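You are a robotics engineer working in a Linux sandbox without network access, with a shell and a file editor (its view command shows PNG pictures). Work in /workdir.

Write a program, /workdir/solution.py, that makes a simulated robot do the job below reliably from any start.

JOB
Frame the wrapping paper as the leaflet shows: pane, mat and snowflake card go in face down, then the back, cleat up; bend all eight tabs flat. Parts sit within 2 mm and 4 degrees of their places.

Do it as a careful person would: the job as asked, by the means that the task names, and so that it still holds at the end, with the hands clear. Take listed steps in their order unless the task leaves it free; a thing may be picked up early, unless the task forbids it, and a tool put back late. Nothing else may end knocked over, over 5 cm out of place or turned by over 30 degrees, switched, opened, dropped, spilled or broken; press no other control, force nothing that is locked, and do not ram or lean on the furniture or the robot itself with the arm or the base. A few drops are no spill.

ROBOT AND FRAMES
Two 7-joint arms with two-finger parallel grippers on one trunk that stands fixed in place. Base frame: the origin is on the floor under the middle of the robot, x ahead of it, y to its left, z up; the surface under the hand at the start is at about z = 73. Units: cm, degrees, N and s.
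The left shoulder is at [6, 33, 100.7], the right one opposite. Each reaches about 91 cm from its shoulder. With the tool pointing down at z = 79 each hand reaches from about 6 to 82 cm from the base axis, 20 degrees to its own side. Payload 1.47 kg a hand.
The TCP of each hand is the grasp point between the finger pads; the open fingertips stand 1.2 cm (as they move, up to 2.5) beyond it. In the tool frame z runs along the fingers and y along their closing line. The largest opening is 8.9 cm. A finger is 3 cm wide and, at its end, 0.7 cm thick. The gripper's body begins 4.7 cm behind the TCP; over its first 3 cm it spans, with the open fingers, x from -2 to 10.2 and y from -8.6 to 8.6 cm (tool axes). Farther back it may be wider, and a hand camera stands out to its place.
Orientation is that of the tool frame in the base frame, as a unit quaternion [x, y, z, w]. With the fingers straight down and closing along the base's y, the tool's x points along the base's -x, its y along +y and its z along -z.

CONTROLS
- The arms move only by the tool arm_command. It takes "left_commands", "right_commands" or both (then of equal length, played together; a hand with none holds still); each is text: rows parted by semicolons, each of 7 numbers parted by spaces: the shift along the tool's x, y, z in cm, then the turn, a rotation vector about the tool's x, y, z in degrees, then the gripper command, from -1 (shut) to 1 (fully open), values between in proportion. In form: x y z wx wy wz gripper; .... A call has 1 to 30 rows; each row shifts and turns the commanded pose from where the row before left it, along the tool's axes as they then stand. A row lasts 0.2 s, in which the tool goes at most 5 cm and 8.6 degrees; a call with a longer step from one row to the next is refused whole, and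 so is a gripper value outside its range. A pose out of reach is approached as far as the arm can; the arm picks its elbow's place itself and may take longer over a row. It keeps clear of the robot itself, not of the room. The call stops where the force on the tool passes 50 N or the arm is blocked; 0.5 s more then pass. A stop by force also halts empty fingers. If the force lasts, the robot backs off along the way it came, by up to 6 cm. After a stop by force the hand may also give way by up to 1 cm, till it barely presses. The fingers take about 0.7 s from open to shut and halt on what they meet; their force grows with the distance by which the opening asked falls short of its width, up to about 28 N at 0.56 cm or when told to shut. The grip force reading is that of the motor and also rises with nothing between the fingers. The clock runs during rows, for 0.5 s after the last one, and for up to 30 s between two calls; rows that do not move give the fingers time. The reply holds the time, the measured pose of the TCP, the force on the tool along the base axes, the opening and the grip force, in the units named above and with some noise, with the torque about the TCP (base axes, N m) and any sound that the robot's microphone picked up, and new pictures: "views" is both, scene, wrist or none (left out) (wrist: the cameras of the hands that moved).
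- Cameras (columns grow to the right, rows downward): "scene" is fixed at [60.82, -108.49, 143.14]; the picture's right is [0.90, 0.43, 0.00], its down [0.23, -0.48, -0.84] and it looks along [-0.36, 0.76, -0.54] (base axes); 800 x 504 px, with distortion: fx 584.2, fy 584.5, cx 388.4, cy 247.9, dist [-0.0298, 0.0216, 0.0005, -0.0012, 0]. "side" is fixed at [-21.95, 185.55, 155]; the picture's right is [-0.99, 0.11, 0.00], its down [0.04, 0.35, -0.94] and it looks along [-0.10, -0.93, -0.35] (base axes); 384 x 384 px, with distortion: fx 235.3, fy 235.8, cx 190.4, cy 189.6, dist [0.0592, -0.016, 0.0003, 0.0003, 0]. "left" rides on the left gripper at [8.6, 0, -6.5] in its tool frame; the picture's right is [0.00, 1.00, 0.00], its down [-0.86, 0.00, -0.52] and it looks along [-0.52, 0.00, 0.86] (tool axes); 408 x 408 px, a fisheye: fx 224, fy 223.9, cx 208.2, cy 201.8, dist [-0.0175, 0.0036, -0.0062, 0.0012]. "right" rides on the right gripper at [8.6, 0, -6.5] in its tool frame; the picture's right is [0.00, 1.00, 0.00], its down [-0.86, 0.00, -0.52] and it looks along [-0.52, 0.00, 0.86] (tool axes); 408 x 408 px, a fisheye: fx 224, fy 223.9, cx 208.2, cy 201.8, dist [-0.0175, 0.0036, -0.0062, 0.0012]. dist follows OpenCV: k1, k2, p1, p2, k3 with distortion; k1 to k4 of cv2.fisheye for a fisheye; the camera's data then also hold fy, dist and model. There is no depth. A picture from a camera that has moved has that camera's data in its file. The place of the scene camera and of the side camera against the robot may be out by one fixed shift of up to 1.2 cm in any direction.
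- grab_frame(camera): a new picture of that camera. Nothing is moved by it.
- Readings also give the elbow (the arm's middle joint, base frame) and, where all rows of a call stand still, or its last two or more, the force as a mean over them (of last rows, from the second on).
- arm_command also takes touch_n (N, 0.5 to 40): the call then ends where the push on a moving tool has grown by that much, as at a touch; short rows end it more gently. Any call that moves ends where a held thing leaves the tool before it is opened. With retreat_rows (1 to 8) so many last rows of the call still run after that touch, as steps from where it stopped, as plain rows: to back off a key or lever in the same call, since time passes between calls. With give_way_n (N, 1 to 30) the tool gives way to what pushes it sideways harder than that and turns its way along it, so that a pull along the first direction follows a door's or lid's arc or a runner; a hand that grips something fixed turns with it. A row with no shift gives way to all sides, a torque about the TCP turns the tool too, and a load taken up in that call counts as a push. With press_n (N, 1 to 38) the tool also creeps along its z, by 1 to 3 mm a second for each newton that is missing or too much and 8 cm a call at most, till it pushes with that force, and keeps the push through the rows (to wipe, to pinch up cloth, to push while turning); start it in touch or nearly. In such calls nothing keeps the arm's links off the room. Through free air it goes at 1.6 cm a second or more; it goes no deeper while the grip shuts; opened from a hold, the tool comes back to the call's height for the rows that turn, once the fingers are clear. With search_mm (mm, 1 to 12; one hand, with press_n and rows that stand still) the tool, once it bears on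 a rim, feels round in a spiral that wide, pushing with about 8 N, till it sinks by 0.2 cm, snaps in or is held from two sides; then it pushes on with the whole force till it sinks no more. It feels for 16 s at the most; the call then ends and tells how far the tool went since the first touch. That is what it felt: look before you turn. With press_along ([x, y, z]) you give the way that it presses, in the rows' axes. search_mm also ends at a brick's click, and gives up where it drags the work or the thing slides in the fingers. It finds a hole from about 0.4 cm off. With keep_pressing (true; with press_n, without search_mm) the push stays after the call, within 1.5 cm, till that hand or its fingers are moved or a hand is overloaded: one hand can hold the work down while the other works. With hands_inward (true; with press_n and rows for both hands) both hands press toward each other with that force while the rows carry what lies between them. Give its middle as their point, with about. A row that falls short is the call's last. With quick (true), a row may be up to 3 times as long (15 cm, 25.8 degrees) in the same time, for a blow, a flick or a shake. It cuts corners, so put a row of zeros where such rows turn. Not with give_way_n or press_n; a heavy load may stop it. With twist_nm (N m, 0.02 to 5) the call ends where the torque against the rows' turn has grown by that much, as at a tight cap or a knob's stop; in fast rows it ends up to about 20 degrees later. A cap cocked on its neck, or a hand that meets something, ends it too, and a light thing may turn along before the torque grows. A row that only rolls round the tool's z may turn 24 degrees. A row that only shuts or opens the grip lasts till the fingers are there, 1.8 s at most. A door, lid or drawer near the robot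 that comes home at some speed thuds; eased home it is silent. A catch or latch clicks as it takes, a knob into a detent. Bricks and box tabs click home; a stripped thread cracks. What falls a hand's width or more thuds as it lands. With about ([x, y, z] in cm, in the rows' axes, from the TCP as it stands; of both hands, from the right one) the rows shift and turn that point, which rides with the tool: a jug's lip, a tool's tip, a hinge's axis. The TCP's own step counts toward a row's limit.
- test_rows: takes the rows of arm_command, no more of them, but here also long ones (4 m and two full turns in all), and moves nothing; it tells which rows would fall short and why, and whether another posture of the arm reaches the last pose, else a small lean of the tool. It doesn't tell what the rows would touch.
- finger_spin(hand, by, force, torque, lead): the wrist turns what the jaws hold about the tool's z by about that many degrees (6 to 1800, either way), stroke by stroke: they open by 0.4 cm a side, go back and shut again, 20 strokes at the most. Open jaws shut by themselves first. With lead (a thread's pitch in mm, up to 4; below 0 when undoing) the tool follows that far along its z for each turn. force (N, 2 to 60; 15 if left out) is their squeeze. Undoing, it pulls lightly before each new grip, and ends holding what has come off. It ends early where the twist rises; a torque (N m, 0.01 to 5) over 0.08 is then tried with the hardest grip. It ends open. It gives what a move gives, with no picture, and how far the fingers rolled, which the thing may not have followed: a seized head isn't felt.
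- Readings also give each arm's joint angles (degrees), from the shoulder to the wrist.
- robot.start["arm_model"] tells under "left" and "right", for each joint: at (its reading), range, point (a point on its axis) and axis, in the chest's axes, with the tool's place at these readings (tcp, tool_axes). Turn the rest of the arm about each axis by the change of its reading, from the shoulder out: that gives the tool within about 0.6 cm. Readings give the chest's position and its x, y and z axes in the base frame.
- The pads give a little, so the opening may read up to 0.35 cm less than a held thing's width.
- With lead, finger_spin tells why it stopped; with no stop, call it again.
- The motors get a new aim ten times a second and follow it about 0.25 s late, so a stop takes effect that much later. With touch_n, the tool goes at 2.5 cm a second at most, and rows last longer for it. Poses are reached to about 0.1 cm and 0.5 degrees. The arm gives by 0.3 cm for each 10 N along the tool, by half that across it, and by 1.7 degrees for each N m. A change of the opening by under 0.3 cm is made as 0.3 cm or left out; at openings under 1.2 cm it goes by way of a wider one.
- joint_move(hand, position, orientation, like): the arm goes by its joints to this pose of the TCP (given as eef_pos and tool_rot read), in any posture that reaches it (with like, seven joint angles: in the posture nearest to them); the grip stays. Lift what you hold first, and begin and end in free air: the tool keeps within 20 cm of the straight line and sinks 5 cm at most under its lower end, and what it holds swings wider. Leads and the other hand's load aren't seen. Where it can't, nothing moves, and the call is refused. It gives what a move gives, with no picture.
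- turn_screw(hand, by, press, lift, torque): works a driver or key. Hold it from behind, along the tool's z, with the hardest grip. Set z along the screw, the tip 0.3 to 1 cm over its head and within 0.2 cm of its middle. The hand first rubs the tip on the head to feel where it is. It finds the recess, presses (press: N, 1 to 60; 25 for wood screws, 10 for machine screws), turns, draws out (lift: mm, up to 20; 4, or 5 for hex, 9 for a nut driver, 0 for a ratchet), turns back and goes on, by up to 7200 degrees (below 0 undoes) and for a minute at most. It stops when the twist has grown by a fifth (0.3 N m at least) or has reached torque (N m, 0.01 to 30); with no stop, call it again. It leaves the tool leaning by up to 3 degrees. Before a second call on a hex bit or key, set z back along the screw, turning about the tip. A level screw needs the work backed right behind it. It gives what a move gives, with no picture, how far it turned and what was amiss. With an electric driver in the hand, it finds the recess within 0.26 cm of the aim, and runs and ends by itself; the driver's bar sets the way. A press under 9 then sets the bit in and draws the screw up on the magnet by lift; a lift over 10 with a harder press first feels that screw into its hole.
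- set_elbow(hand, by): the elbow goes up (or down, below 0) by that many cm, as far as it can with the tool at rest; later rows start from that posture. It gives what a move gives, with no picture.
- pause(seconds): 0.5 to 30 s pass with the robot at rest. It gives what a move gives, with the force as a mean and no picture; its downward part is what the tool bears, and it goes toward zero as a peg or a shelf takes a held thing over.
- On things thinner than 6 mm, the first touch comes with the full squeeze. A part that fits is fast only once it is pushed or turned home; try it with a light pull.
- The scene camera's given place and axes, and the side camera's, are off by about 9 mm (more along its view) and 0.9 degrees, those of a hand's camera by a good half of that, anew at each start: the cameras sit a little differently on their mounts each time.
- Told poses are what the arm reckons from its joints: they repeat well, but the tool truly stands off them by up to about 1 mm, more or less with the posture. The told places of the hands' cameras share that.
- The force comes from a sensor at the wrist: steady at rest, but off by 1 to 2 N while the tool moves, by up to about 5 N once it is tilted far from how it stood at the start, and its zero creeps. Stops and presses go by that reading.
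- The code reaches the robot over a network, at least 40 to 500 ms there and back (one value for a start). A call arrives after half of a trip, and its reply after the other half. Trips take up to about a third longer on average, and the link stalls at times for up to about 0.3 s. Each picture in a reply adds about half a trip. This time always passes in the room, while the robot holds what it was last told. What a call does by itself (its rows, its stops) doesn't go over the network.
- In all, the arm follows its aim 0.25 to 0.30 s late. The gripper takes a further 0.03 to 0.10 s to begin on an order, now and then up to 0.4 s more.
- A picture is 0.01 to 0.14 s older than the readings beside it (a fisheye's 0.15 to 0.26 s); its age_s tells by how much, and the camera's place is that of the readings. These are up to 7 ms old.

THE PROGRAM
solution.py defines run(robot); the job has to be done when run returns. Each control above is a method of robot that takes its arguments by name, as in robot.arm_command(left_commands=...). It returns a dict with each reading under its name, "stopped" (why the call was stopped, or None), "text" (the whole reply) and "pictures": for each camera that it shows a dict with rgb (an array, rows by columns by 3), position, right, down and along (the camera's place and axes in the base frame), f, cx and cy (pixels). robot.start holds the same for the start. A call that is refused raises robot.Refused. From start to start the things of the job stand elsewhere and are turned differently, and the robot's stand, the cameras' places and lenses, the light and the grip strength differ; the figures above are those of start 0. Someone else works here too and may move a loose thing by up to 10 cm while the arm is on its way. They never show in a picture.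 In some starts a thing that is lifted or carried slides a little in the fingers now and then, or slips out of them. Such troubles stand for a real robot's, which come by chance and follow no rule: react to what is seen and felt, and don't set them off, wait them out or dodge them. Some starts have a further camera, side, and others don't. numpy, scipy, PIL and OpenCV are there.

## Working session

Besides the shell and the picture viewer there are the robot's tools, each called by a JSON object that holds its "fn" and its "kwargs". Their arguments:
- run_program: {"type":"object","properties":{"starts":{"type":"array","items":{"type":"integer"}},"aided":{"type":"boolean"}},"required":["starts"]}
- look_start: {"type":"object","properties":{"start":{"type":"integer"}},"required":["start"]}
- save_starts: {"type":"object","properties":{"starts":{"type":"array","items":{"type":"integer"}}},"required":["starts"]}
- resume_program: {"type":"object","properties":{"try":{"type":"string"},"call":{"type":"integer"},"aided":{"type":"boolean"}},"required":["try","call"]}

Start 0 reads:
time: 0.0
left_eef_pos: [44.19, 13.79, 99.99]
left_tool_rot: [-0.001, 1.0, 0.0, 0.0]
left_force: [0.0, 0.0, 0.0]
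left_ft_torque: [0.0, 0.0, 0.0]
left_gripper_width: 8.89
left_grip_force: 0.0
left_joint angles: [40.0, -9.4, -12.5, 121.4, -2.2, 67.8, -151.4]
left_elbow: [6.92, 33.69, 130.41]
right_eef_pos: [39.88, -23.32, 104.29]
right_tool_rot: [-0.001, 1.0, 0.002, 0.001]
right_force: [0.0, 0.0, 0.0]
right_ft_torque: [0.0, 0.0, 0.0]
right_gripper_width: 8.89
right_grip_force: 0.1
right_joint angles: [76.2, -39.2, -44.8, 127.0, -26.5, 83.6, -138.4]
right_elbow: [5.9, -49.01, 125.79]
chest position: [-0.0, -0.02, 100.7]
chest axes: [[1.0, 0.0004, 0.0], [-0.0004, 1.0, 0.0], [0.0, 0.0, 1.0]]
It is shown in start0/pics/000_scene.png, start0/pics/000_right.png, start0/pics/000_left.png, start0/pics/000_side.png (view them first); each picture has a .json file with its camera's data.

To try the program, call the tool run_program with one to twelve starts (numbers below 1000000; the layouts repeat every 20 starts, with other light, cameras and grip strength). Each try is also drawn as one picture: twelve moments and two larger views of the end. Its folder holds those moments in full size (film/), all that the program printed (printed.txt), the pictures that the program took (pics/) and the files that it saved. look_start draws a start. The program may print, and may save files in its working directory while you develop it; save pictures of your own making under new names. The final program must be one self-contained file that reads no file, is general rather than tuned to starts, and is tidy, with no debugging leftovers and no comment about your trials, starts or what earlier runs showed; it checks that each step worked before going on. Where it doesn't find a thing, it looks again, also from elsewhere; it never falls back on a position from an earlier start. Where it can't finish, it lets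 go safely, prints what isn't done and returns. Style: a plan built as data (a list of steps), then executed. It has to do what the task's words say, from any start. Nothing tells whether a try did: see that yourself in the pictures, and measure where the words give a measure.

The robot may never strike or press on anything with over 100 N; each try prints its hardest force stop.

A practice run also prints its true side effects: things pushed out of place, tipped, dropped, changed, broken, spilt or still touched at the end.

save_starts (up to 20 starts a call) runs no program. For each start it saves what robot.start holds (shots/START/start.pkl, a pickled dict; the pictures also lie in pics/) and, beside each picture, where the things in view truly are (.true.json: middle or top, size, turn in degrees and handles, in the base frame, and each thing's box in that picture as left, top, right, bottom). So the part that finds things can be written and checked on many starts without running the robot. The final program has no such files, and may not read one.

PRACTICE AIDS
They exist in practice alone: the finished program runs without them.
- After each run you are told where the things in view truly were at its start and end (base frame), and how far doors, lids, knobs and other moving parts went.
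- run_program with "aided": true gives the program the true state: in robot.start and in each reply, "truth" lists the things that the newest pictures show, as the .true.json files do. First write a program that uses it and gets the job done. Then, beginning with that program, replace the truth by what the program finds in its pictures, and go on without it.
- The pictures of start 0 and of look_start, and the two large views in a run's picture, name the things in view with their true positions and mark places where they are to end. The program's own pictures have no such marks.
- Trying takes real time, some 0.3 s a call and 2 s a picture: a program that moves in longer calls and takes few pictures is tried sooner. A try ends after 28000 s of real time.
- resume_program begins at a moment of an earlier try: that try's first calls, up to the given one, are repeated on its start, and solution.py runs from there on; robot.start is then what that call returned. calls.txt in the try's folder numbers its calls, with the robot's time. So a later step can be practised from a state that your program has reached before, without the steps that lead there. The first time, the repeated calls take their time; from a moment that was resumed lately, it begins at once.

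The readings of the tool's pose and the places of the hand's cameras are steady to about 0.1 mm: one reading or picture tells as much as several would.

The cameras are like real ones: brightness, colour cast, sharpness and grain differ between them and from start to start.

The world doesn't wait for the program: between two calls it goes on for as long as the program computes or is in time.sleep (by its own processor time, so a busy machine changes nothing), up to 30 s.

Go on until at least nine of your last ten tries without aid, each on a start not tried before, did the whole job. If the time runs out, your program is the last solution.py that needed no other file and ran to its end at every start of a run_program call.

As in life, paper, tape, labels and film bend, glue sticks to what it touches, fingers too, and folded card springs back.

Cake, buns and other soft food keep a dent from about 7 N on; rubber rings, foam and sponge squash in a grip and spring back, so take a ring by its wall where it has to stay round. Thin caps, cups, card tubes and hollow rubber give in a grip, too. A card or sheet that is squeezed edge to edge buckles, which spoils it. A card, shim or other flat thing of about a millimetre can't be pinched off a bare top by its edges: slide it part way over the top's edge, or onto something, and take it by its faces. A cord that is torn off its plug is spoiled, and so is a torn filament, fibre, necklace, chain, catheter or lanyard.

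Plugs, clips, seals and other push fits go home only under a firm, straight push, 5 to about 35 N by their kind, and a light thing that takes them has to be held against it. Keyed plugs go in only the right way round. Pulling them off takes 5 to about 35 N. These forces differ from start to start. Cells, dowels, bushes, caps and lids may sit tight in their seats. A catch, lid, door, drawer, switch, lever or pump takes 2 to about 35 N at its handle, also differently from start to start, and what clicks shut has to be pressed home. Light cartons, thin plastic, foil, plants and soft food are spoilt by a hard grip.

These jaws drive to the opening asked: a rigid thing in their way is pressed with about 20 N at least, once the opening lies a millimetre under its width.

```bash
cd /workdir; ls -laR . | head -60; cat start0/pics/*.json; nproc; free -g; python3 -c "import cv2, scipy, numpy; print(cv2.__version__, scipy.__version__, numpy.__version__)"
```

```text
.:
total 16
drwxr-xr-x  4 agent agent 4096 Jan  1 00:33 .
drwxr-xr-x 22 root  root  4096 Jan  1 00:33 ..
drwxr-xr-x  2 agent agent 4096 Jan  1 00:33 pics
drwxr-xr-x  3 agent agent 4096 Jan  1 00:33 start0

./pics:
total 8
drwxr-xr-x 2 agent agent 4096 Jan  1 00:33 .
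drwxr-xr-x 4 agent agent 4096 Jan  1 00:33 ..

./start0:
total 12
drwxr-xr-x 3 agent agent 4096 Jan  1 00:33 .
drwxr-xr-x 4 agent agent 4096 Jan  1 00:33 ..
drwxr-xr-x 2 agent agent 4096 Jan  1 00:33 pics

./start0/pics:
total 1204
drwxr-xr-x 2 agent agent   4096 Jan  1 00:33 .
drwxr-xr-x 3 agent agent   4096 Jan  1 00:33 ..
-rw-r--r-- 1 agent agent    271 Jan  1  1970 000_left.json
-rw-r--r-- 1 agent agent 224792 Jan  1  1970 000_left.png
-rw-r--r-- 1 agent agent    269 Jan  1  1970 000_right.json
-rw-r--r-- 1 agent agent 223034 Jan  1  1970 000_right.png
-rw-r--r-- 1 agent agent    274 Jan  1  1970 000_scene.json
-rw-r--r-- 1 agent agent 521034 Jan  1  1970 000_scene.png
-rw-r--r-- 1 agent agent    272 Jan  1  1970 000_side.json
-rw-r--r-- 1 agent agent 230760 Jan  1  1970 000_side.png
{"position": [35.54, 13.72, 106.53], "right": [-0.0019, 1.0, -0.0003], "down": [0.8557, 0.0018, 0.5174], "along": [0.5174, 0.0007, -0.8557], "f": 224.0, "cx": 208.2, "cy": 201.8, "fy": 223.9, "dist": [-0.0175, 0.0036, -0.0062, 0.0012], "model": "fisheye", "age_s": 0.192}{"position": [31.23, -23.45, 110.87], "right": [-0.0026, 1.0, 0.0028], "down": [0.8548, 0.0008, 0.519], "along": [0.519, 0.0036, -0.8548], "f": 224.0, "cx": 208.2, "cy": 201.8, "fy": 223.9, "dist": [-0.0175, 0.0036, -0.0062, 0.0012], "model": "fisheye", "age_s": 0.175}{"position": [60.82, -108.49, 143.14], "right": [0.9038, 0.428, 0.0], "down": [0.2296, -0.4849, -0.8439], "along": [-0.3612, 0.7627, -0.5365], "f": 584.2, "cx": 388.4, "cy": 247.9, "fy": 584.5, "dist": [-0.0298, 0.0216, 0.0005, -0.0012, 0], "model": "radial", "age_s": 0.05}{"position": [-21.95, 185.55, 155.0], "right": [-0.9938, 0.111, 0.0], "down": [0.0394, 0.3524, -0.935], "along": [-0.1038, -0.9292, -0.3546], "f": 235.3, "cx": 190.4, "cy": 189.6, "fy": 235.8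, "dist": [0.0592, -0.016, 0.0003, 0.0003, 0], "model": "radial", "age_s": 0.068}2
               total        used        free      shared  buff/cache   available
Mem:               3           0           3           0           0           3
Swap:              0           0           0
4.12.0 1.16.1 2.3.5
```

View /workdir/start0/pics/000_scene.png

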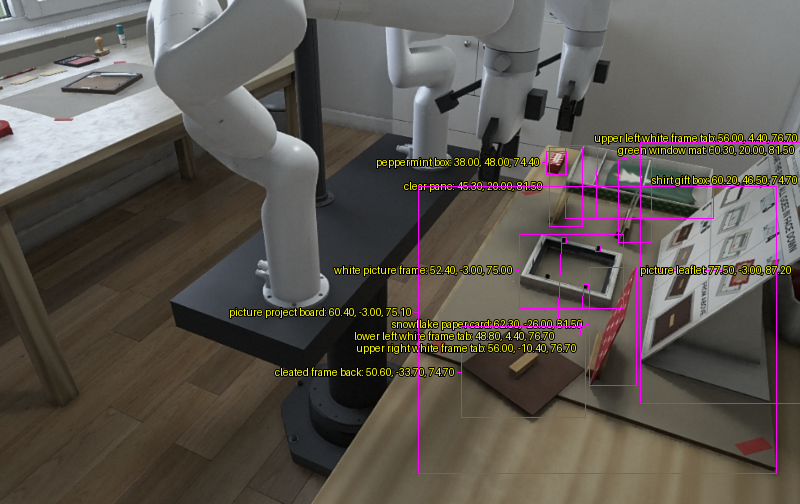

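View /workdir/start0/pics/000_right.png

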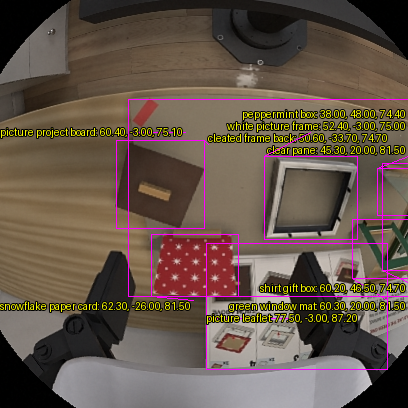

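View /workdir/start0/pics/000_left.png

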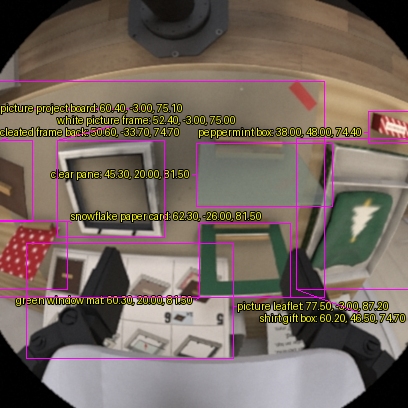

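View /workdir/start0/pics/000_side.png

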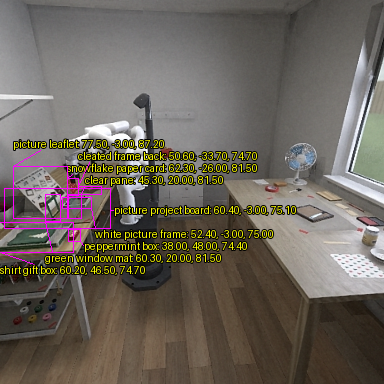

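{"fn": "save_starts", "kwargs": {"starts": [0,1,2,3,4,5,6,7,8,9,10,11,12,13,14,15,16,17,18,19]}}

```text
shots/0: start.pkl, pics/000_scene.true.json, pics/000_right.true.json, pics/000_left.true.json, pics/000_side.true.json
shots/1: start.pkl, pics/000_scene.true.json, pics/000_right.true.json, pics/000_left.true.json, pics/000_side.true.json
shots/2: start.pkl, pics/000_scene.true.json, pics/000_right.true.json, pics/000_left.true.json, pics/000_side.true.json
shots/3: start.pkl, pics/000_scene.true.json, pics/000_right.true.json, pics/000_left.true.json, pics/000_side.true.json
shots/4: start.pkl, pics/000_scene.true.json, pics/000_right.true.json, pics/000_left.true.json, pics/000_side.true.json
shots/5: start.pkl, pics/000_scene.true.json, pics/000_right.true.json, pics/000_left.true.json, pics/000_side.true.json
shots/6: start.pkl, pics/000_scene.true.json, pics/000_right.true.json, pics/000_left.true.json, pics/000_side.true.json
shots/7: start.pkl, pics/000_scene.true.json, pics/000_right.true.json, pics/000_left.true.json, pics/000_side.true.json
shots/8: start.pkl, pics/000_scene.true.json, pics/000_right.true.json, pics/000_left.true.json, pics/000_side.true.json
shots/9: start.pkl, pics/000_scene.true.json, pics/000_right.true.json, pics/000_left.true.json, pics/000_side.true.json
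shots/10: start.pkl, pics/000_scene.true.json, pics/000_right.true.json, pics/000_left.true.json, pics/000_side.true.json
shots/11: start.pkl, pics/000_scene.true.json, pics/000_right.true.json, pics/000_left.true.json, pics/000_side.true.json
shots/12: start.pkl, pics/000_scene.true.json, pics/000_right.true.json, pics/000_left.true.json, pics/000_side.true.json
shots/13: start.pkl, pics/000_scene.true.json, pics/000_right.true.json, pics/000_left.true.json, pics/000_side.true.json
shots/14: start.pkl, pics/000_scene.true.json, pics/000_right.true.json, pics/000_left.true.json, pics/000_side.true.json
shots/15: start.pkl, pics/000_scene.true.json, pics/000_right.true.json, pics/000_left.true.json, pics/000_side.true.json
shots/16: start.pkl, pics/000_scene.true.json, pics/000_right.true.json, pics/000_left.true.json, pics/000_side.true.json
shots/17: start.pkl, pics/000_scene.true.json, pics/000_right.true.json, pics/000_left.true.json, pics/000_side.true.json
shots/18: start.pkl, pics/000_scene.true.json, pics/000_right.true.json, pics/000_left.true.json, pics/000_side.true.json
shots/19: start.pkl, pics/000_scene.true.json, pics/000_right.true.json, pics/000_left.true.json, pics/000_side.true.json
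```

```bash
cd /workdir; ls shots/0 shots/0/pics; cat shots/0/pics/000_scene.true.json; echo; cat shots/0/pics/000_left.true.json; python3 -c "
import pickle
s=pickle.load(open('shots/0/start.pkl','rb'))
for k,v in s.items():
    if k=='pictures':
        for c,p in v.items(): print(c,{kk:(vv if kk!='rgb' else vv.shape) for kk,vv in p.items()})
    else: print(k,v)
"
```

```text
shots/0:
pics
start.pkl

shots/0/pics:
000_left.json
000_left.png
000_left.true.json
000_right.json
000_right.png
000_right.true.json
000_scene.json
000_scene.png
000_scene.true.json
000_side.json
000_side.png
000_side.true.json
{"time_s": 0.0, "things": [{"name": "clear pane", "centre": [45.3, 20.0, 81.5], "size": [14.4, 14.4, 0.2], "yaw": -90.0, "tilt": 97, "foot_top_z": [74.4, 88.7], "box": [549, 147, 582, 226]}, {"name": "green window mat", "centre": [60.3, 20.0, 81.5], "size": [14.4, 14.4, 0.3], "yaw": -90.0, "tilt": 98, "foot_top_z": [74.4, 88.7], "box": [618, 159, 651, 242]}, {"name": "snowflake paper card", "centre": [62.3, -26.0, 81.5], "size": [14.4, 14.4, 0.3], "yaw": -90.0, "tilt": 97, "foot_top_z": [74.4, 88.7], "box": [589, 267, 636, 385]}, {"name": "cleated frame back", "centre": [50.6, -33.7, 74.7], "size": [14.4, 14.4, 1.7], "yaw": 68.0, "tilt": 0, "foot_top_z": [73.9, 75.6], "box": [461, 326, 585, 417]}, {"name": "lower left white frame tab", "centre": [48.8, 4.4, 76.7], "handles": [[48.8, 4.5, 77.1]], "moves": "turns", "axis": [-1.0, 0.0, 0.0], "pivot": [48.8, 4.4, 76.1], "now": 95.0, "shut_open": [0.0, 100.0], "box": [561, 237, 566, 243]}, {"name": "upper left white frame tab", "centre": [56.0, 4.4, 76.7], "handles": [[56.0, 4.5, 77.1]], "moves": "turns", "axis": [-1.0, 0.0, 0.0], "pivot": [56.0, 4.4, 76.1], "now": 95.0, "shut_open": [0.0, 100.0], "box": [595, 245, 600, 251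]}, {"name": "white picture frame", "centre": [52.4, -3.0, 75.0], "size": [17.0, 17.0, 2.3], "yaw": -90.0, "tilt": 0, "foot_top_z": [73.9, 76.2], "box": [519, 234, 623, 308]}, {"name": "upper right white frame tab", "centre": [56.0, -10.4, 76.7], "handles": [[56.0, -10.4, 77.1]], "moves": "turns", "axis": [1.0, 0.0, 0.0], "pivot": [56.0, -10.3, 76.1], "now": 95.0, "shut_open": [0.0, 100.0], "box": [583, 284, 588, 289]}, {"name": "picture project board", "centre": [60.4, -3.0, 75.1], "size": [68.0, 54.0, 4.2], "yaw": -90.0, "tilt": 0, "foot_top_z": [73.0, 77.2], "box": [418, 186, 776, 473]}, {"name": "picture leaflet", "centre": [77.5, -3.0, 87.2], "size": [42.0, 19.3, 26.5], "yaw": -90.0, "tilt": 0, "foot_top_z": [73.9, 100.4], "box": [640, 142, 804, 403]}, {"name": "peppermint box", "centre": [38.0, 48.0, 74.4], "size": [3.2, 9.0, 2.8], "yaw": -180.0, "tilt": 0, "foot_top_z": [73.0, 75.8], "box": [546, 151, 566, 174]}, {"name": "shirt gift box", "centre": [60.2, 46.5, 74.7], "size": [25.0, 34.0, 3.5], "yaw": -90.0, "tilt": 0, "foot_top_z": [73.0, 76.5], "box": [565, 145, 713, 218]}]}
{"time_s": 0.0, "things": [{"name": "clear pane", "centre": [45.3, 20.0, 81.5], "size": [14.4, 14.4, 0.2], "yaw": -90.0, "tilt": 97, "foot_top_z": [74.4, 88.7], "box": [196, 143, 332, 206]}, {"name": "green window mat", "centre": [60.3, 20.0, 81.5], "size": [14.4, 14.4, 0.3], "yaw": -90.0, "tilt": 98, "foot_top_z": [74.4, 88.7], "box": [199, 223, 290, 297]}, {"name": "snowflake paper card", "centre": [62.3, -26.0, 81.5], "size": [14.4, 14.4, 0.3], "yaw": -90.0, "tilt": 97, "foot_top_z": [74.4, 88.7], "box": [-12, 221, 67, 289]}, {"name": "cleated frame back", "centre": [50.6, -33.7, 74.7], "size": [14.4, 14.4, 1.7], "yaw": 68.0, "tilt": 0, "foot_top_z": [73.9, 75.6], "box": [-17, 140, 32, 220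]}, {"name": "lower left white frame tab", "centre": [48.8, 4.4, 76.7], "handles": [[48.8, 4.5, 77.1]], "moves": "turns", "axis": [-1.0, 0.0, 0.0], "pivot": [48.8, 4.4, 76.1], "now": 95.0, "shut_open": [0.0, 100.0]}, {"name": "upper left white frame tab", "centre": [56.0, 4.4, 76.7], "handles": [[56.0, 4.5, 77.1]], "moves": "turns", "axis": [-1.0, 0.0, 0.0], "pivot": [56.0, 4.4, 76.1], "now": 95.0, "shut_open": [0.0, 100.0]}, {"name": "white picture frame", "centre": [52.4, -3.0, 75.0], "size": [17.0, 17.0, 2.3], "yaw": -90.0, "tilt": 0, "foot_top_z": [73.9, 76.2], "box": [57, 140, 164, 237]}, {"name": "upper right white frame tab", "centre": [56.0, -10.4, 76.7], "handles": [[56.0, -10.4, 77.1]], "moves": "turns", "axis": [1.0, 0.0, 0.0], "pivot": [56.0, -10.3, 76.1], "now": 95.0, "shut_open": [0.0, 100.0]}, {"name": "picture project board", "centre": [60.4, -3.0, 75.1], "size": [68.0, 54.0, 4.2], "yaw": -90.0, "tilt": 0, "foot_top_z": [73.0, 77.2], "box": [-21, 81, 324, 297]}, {"name": "picture leaflet", "centre": [77.5, -3.0, 87.2], "size": [42.0, 19.3, 26.5], "yaw": -90.0, "tilt": 0, "foot_top_z": [73.9, 100.4], "box": [26, 243, 233, 358]}, {"name": "peppermint box", "centre": [38.0, 48.0, 74.4], "size": [3.2, 9.0, 2.8], "yaw": -180.0, "tilt": 0, "foot_top_z": [73.0, 75.8], "box": [368, 111, 413, 142]}, {"name": "shirt gift box", "centre": [60.2, 46.5, 74.7], "size": [25.0, 34.0, 3.5], "yaw": -90.0, "tilt": 0, "foot_top_z": [73.0, 76.5], "box": [296, 138, 420, 289]}]}stopped None
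text time: 0.0
left_eef_pos: [44.19, 13.79, 99.99]
left_tool_rot: [-0.001, 1.0, 0.0, 0.0]
left_force: [0.0, 0.0, 0.0]
left_ft_torque: [0.0, 0.0, 0.0]
left_gripper_width: 8.89
left_grip_force: 0.0
left_joint angles: [40.0, -9.4, -12.5, 121.4, -2.2, 67.8, -151.4]
left_elbow: [6.92, 33.69, 130.41]
right_eef_pos: [39.88, -23.32, 104.29]
right_tool_rot: [-0.001, 1.0, 0.002, 0.001]
right_force: [0.0, 0.0, 0.0]
right_ft_torque: [0.0, 0.0, 0.0]
right_gripper_width: 8.89
right_grip_force: 0.1
right_joint angles: [76.2, -39.2, -44.8, 127.0, -26.5, 83.6, -138.4]
right_elbow: [5.9, -49.01, 125.79]
chest position: [-0.0, -0.02, 100.7]
chest axes: [[1.0, 0.0004, 0.0], [-0.0004, 1.0, 0.0], [0.0, 0.0, 1.0]]
time 0.0
left_eef_pos [44.19, 13.79, 99.99]
left_tool_rot [-0.001, 1.0, 0.0, 0.0]
left_force [0.0, 0.0, 0.0]
left_ft_torque [0.0, 0.0, 0.0]
left_gripper_width 8.89
left_grip_force 0.0
left_joint angles [40.0, -9.4, -12.5, 121.4, -2.2, 67.8, -151.4]
left_elbow [6.92, 33.69, 130.41]
right_eef_pos [39.88, -23.32, 104.29]
right_tool_rot [-0.001, 1.0, 0.002, 0.001]
right_force [0.0, 0.0, 0.0]
right_ft_torque [0.0, 0.0, 0.0]
right_gripper_width 8.89
right_grip_force 0.1
right_joint angles [76.2, -39.2, -44.8, 127.0, -26.5, 83.6, -138.4]
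right_elbow [5.9, -49.01, 125.79]
chest position [-0.0, -0.02, 100.7]
chest axes [[1.0, 0.0004, 0.0], [-0.0004, 1.0, 0.0], [0.0, 0.0, 1.0]]
scene {'position': array([  60.82, -108.49,  143.14]), 'right': array([0.9038, 0.428 , 0.    ]), 'down': array([ 0.2296, -0.4849, -0.8439]), 'along': array([-0.3612,  0.7627, -0.5365]), 'f': 584.2, 'cx': 388.4, 'cy': 247.9, 'fy': 584.5, 'dist': array([-0.0298,  0.0216,  0.0005, -0.0012,  0.    ]), 'model': 'radial', 'age_s': 0.05, 'rgb': (504, 800, 3)}
right {'position': array([ 31.23, -23.45, 110.87]), 'right': array([-0.0026,  1.    ,  0.0028]), 'down': array([8.548e-01, 8.000e-04, 5.190e-01]), 'along': array([ 0.519 ,  0.0036, -0.8548]), 'f': 224.0, 'cx': 208.2, 'cy': 201.8, 'fy': 223.9, 'dist': array([-0.0175,  0.0036, -0.0062,  0.0012]), 'model': 'fisheye', 'age_s': 0.175, 'rgb': (408, 408, 3)}
left {'position': array([ 35.54,  13.72, 106.53]), 'right': array([-1.9e-03,  1.0e+00, -3.0e-04]), 'down': array([0.8557, 0.0018, 0.5174]), 'along': array([ 5.174e-01,  7.000e-04, -8.557e-01]), 'f': 224.0, 'cx': 208.2, 'cy': 201.8, 'fy': 223.9, 'dist': array([-0.0175,  0.0036, -0.0062,  0.0012]), 'model': 'fisheye', 'age_s': 0.192, 'rgb': (408, 408, 3)}
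side {'position': array([-21.95, 185.55, 155.  ]), 'right': array([-0.9938,  0.111 ,  0.    ]), 'down': array([ 0.0394,  0.3524, -0.935 ]), 'along': array([-0.1038, -0.9292, -0.3546]), 'f': 235.3, 'cx': 190.4, 'cy': 189.6, 'fy': 235.8, 'dist': array([ 0.0592, -0.016 ,  0.0003,  0.0003,  0.    ]), 'model': 'radial', 'age_s': 0.068, 'rgb': (384, 384, 3)}
arm_model {'left': {'at': [40.05, -9.4, -12.51, 121.38, -2.2, 67.79, -151.41], 'range': [[-175.0, 175.0], [-116.0, 118.0], [-175.0, 175.0], [-3.0, 181.0], [-175.0, 175.0], [-95.0, 178.0], [-175.0, 175.0]], 'point': [[6.0, 33.0, 0.0], [6.0, 33.0, 0.0], [2.34, 36.08, 28.91], [6.94, 33.7, 29.74], [37.51, 17.42, 23.98], [37.51, 17.42, 23.98], [44.2, 13.79, 14.28]], 'axis': [[0.0, 0.0, -1.0], [0.6434, 0.7655, 0.0], [0.125, -0.1051, -0.9866], [0.4645, 0.8849, -0.0354], [-0.8136, 0.4422, 0.3776], [0.4776, 0.8786, 0.0002], [-0.0004, 0.0, 1.0]], 'slides': [False, False, False, False, False, False, False], 'tcp': [44.2, 13.79, -0.7], 'tool_axes': [[-1.0, -0.0011, -0.0004], [-0.0011, 1.0, 0.0], [0.0004, 0.0, -1.0]]}, 'right': {'at': [76.21, -39.16, -44.78, 126.97, -26.52, 83.59, -138.38], 'range': [[-175.0, 175.0], [-116.0, 118.0], [-175.0, 175.0], [-3.0, 181.0], [-175.0, 175.0], [-95.0, 178.0], [-175.0, 175.0]], 'point': [[6.0, -33.0, 0.0], [6.0, -33.0, 0.0], [1.59, -50.97, 22.72], [5.87, -49.04, 25.07], [34.15, -28.47, 28.25], [34.15, -28.47, 28.25], [39.84, -23.38, 18.58]], 'axis': [[0.0, 0.0, 1.0], [-0.9712, 0.2384, 0.0], [-0.1505, -0.6132, 0.7754], [-0.5591, 0.6997, 0.4448], [0.7419, 0.6617, -0.1083], [-0.6655, 0.7464, 0.001], [0.0019, 0.003, -1.0]], 'slides': [False, False, False, False, False, False, False], 'tcp': [39.87, -23.34, 3.6], 'tool_axes': [[-1.0, -0.0019, -0.0019], [-0.0019, 1.0, 0.003], [0.0019, 0.003, -1.0]]}}
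```

```bash
cd /workdir; cat > show_truth.py <<'E'
import json,glob,pickle
for s in range(20):
    T={}
    for c in ['scene','left','right','side']:
        for t in json.load(open(f'shots/{s}/pics/000_{c}.true.json'))['things']:
            T.setdefault(t['name'],t)
    st=pickle.load(open(f'shots/{s}/start.pkl','rb'))
    print('==',s,st['left_eef_pos'],st['right_eef_pos'],st['scene']['position'], 'side' in st, st['chest position'])
    for n,t in sorted(T.items()):
        if 'tab' in n and 'pivot' in t: print('   ',n,t['pivot'],t['now'],t['shut_open'],t['axis'], t['handles'])
        else: print('   ',n,t.get('centre'),t.get('size'),t.get('yaw'),t.get('tilt'),t.get('foot_top_z'))
E
python3 show_truth.py
```

```text
Traceback (most recent call last):
  File "/workdir/show_truth.py", line 8, in <module>
    print('==',s,st['left_eef_pos'],st['right_eef_pos'],st['scene']['position'], 'side' in st, st['chest position'])
                                                        ~~^^^^^^^^^
KeyError: 'scene'
```

```bash
cd /workdir; mkdir -p v; python3 -c "
from PIL import Image
for c in ['scene','left','right']:
    im=Image.open(f'shots/0/pics/000_{c}.png')
    if c=='scene': im=im.crop((400,120,800,480)).resize((1400,1260),Image.LANCZOS)
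    else: im=im.resize((1224,1224),Image.LANCZOS)
    im.save(f'v/{c}.png')
"
```

```text
(no output)
```

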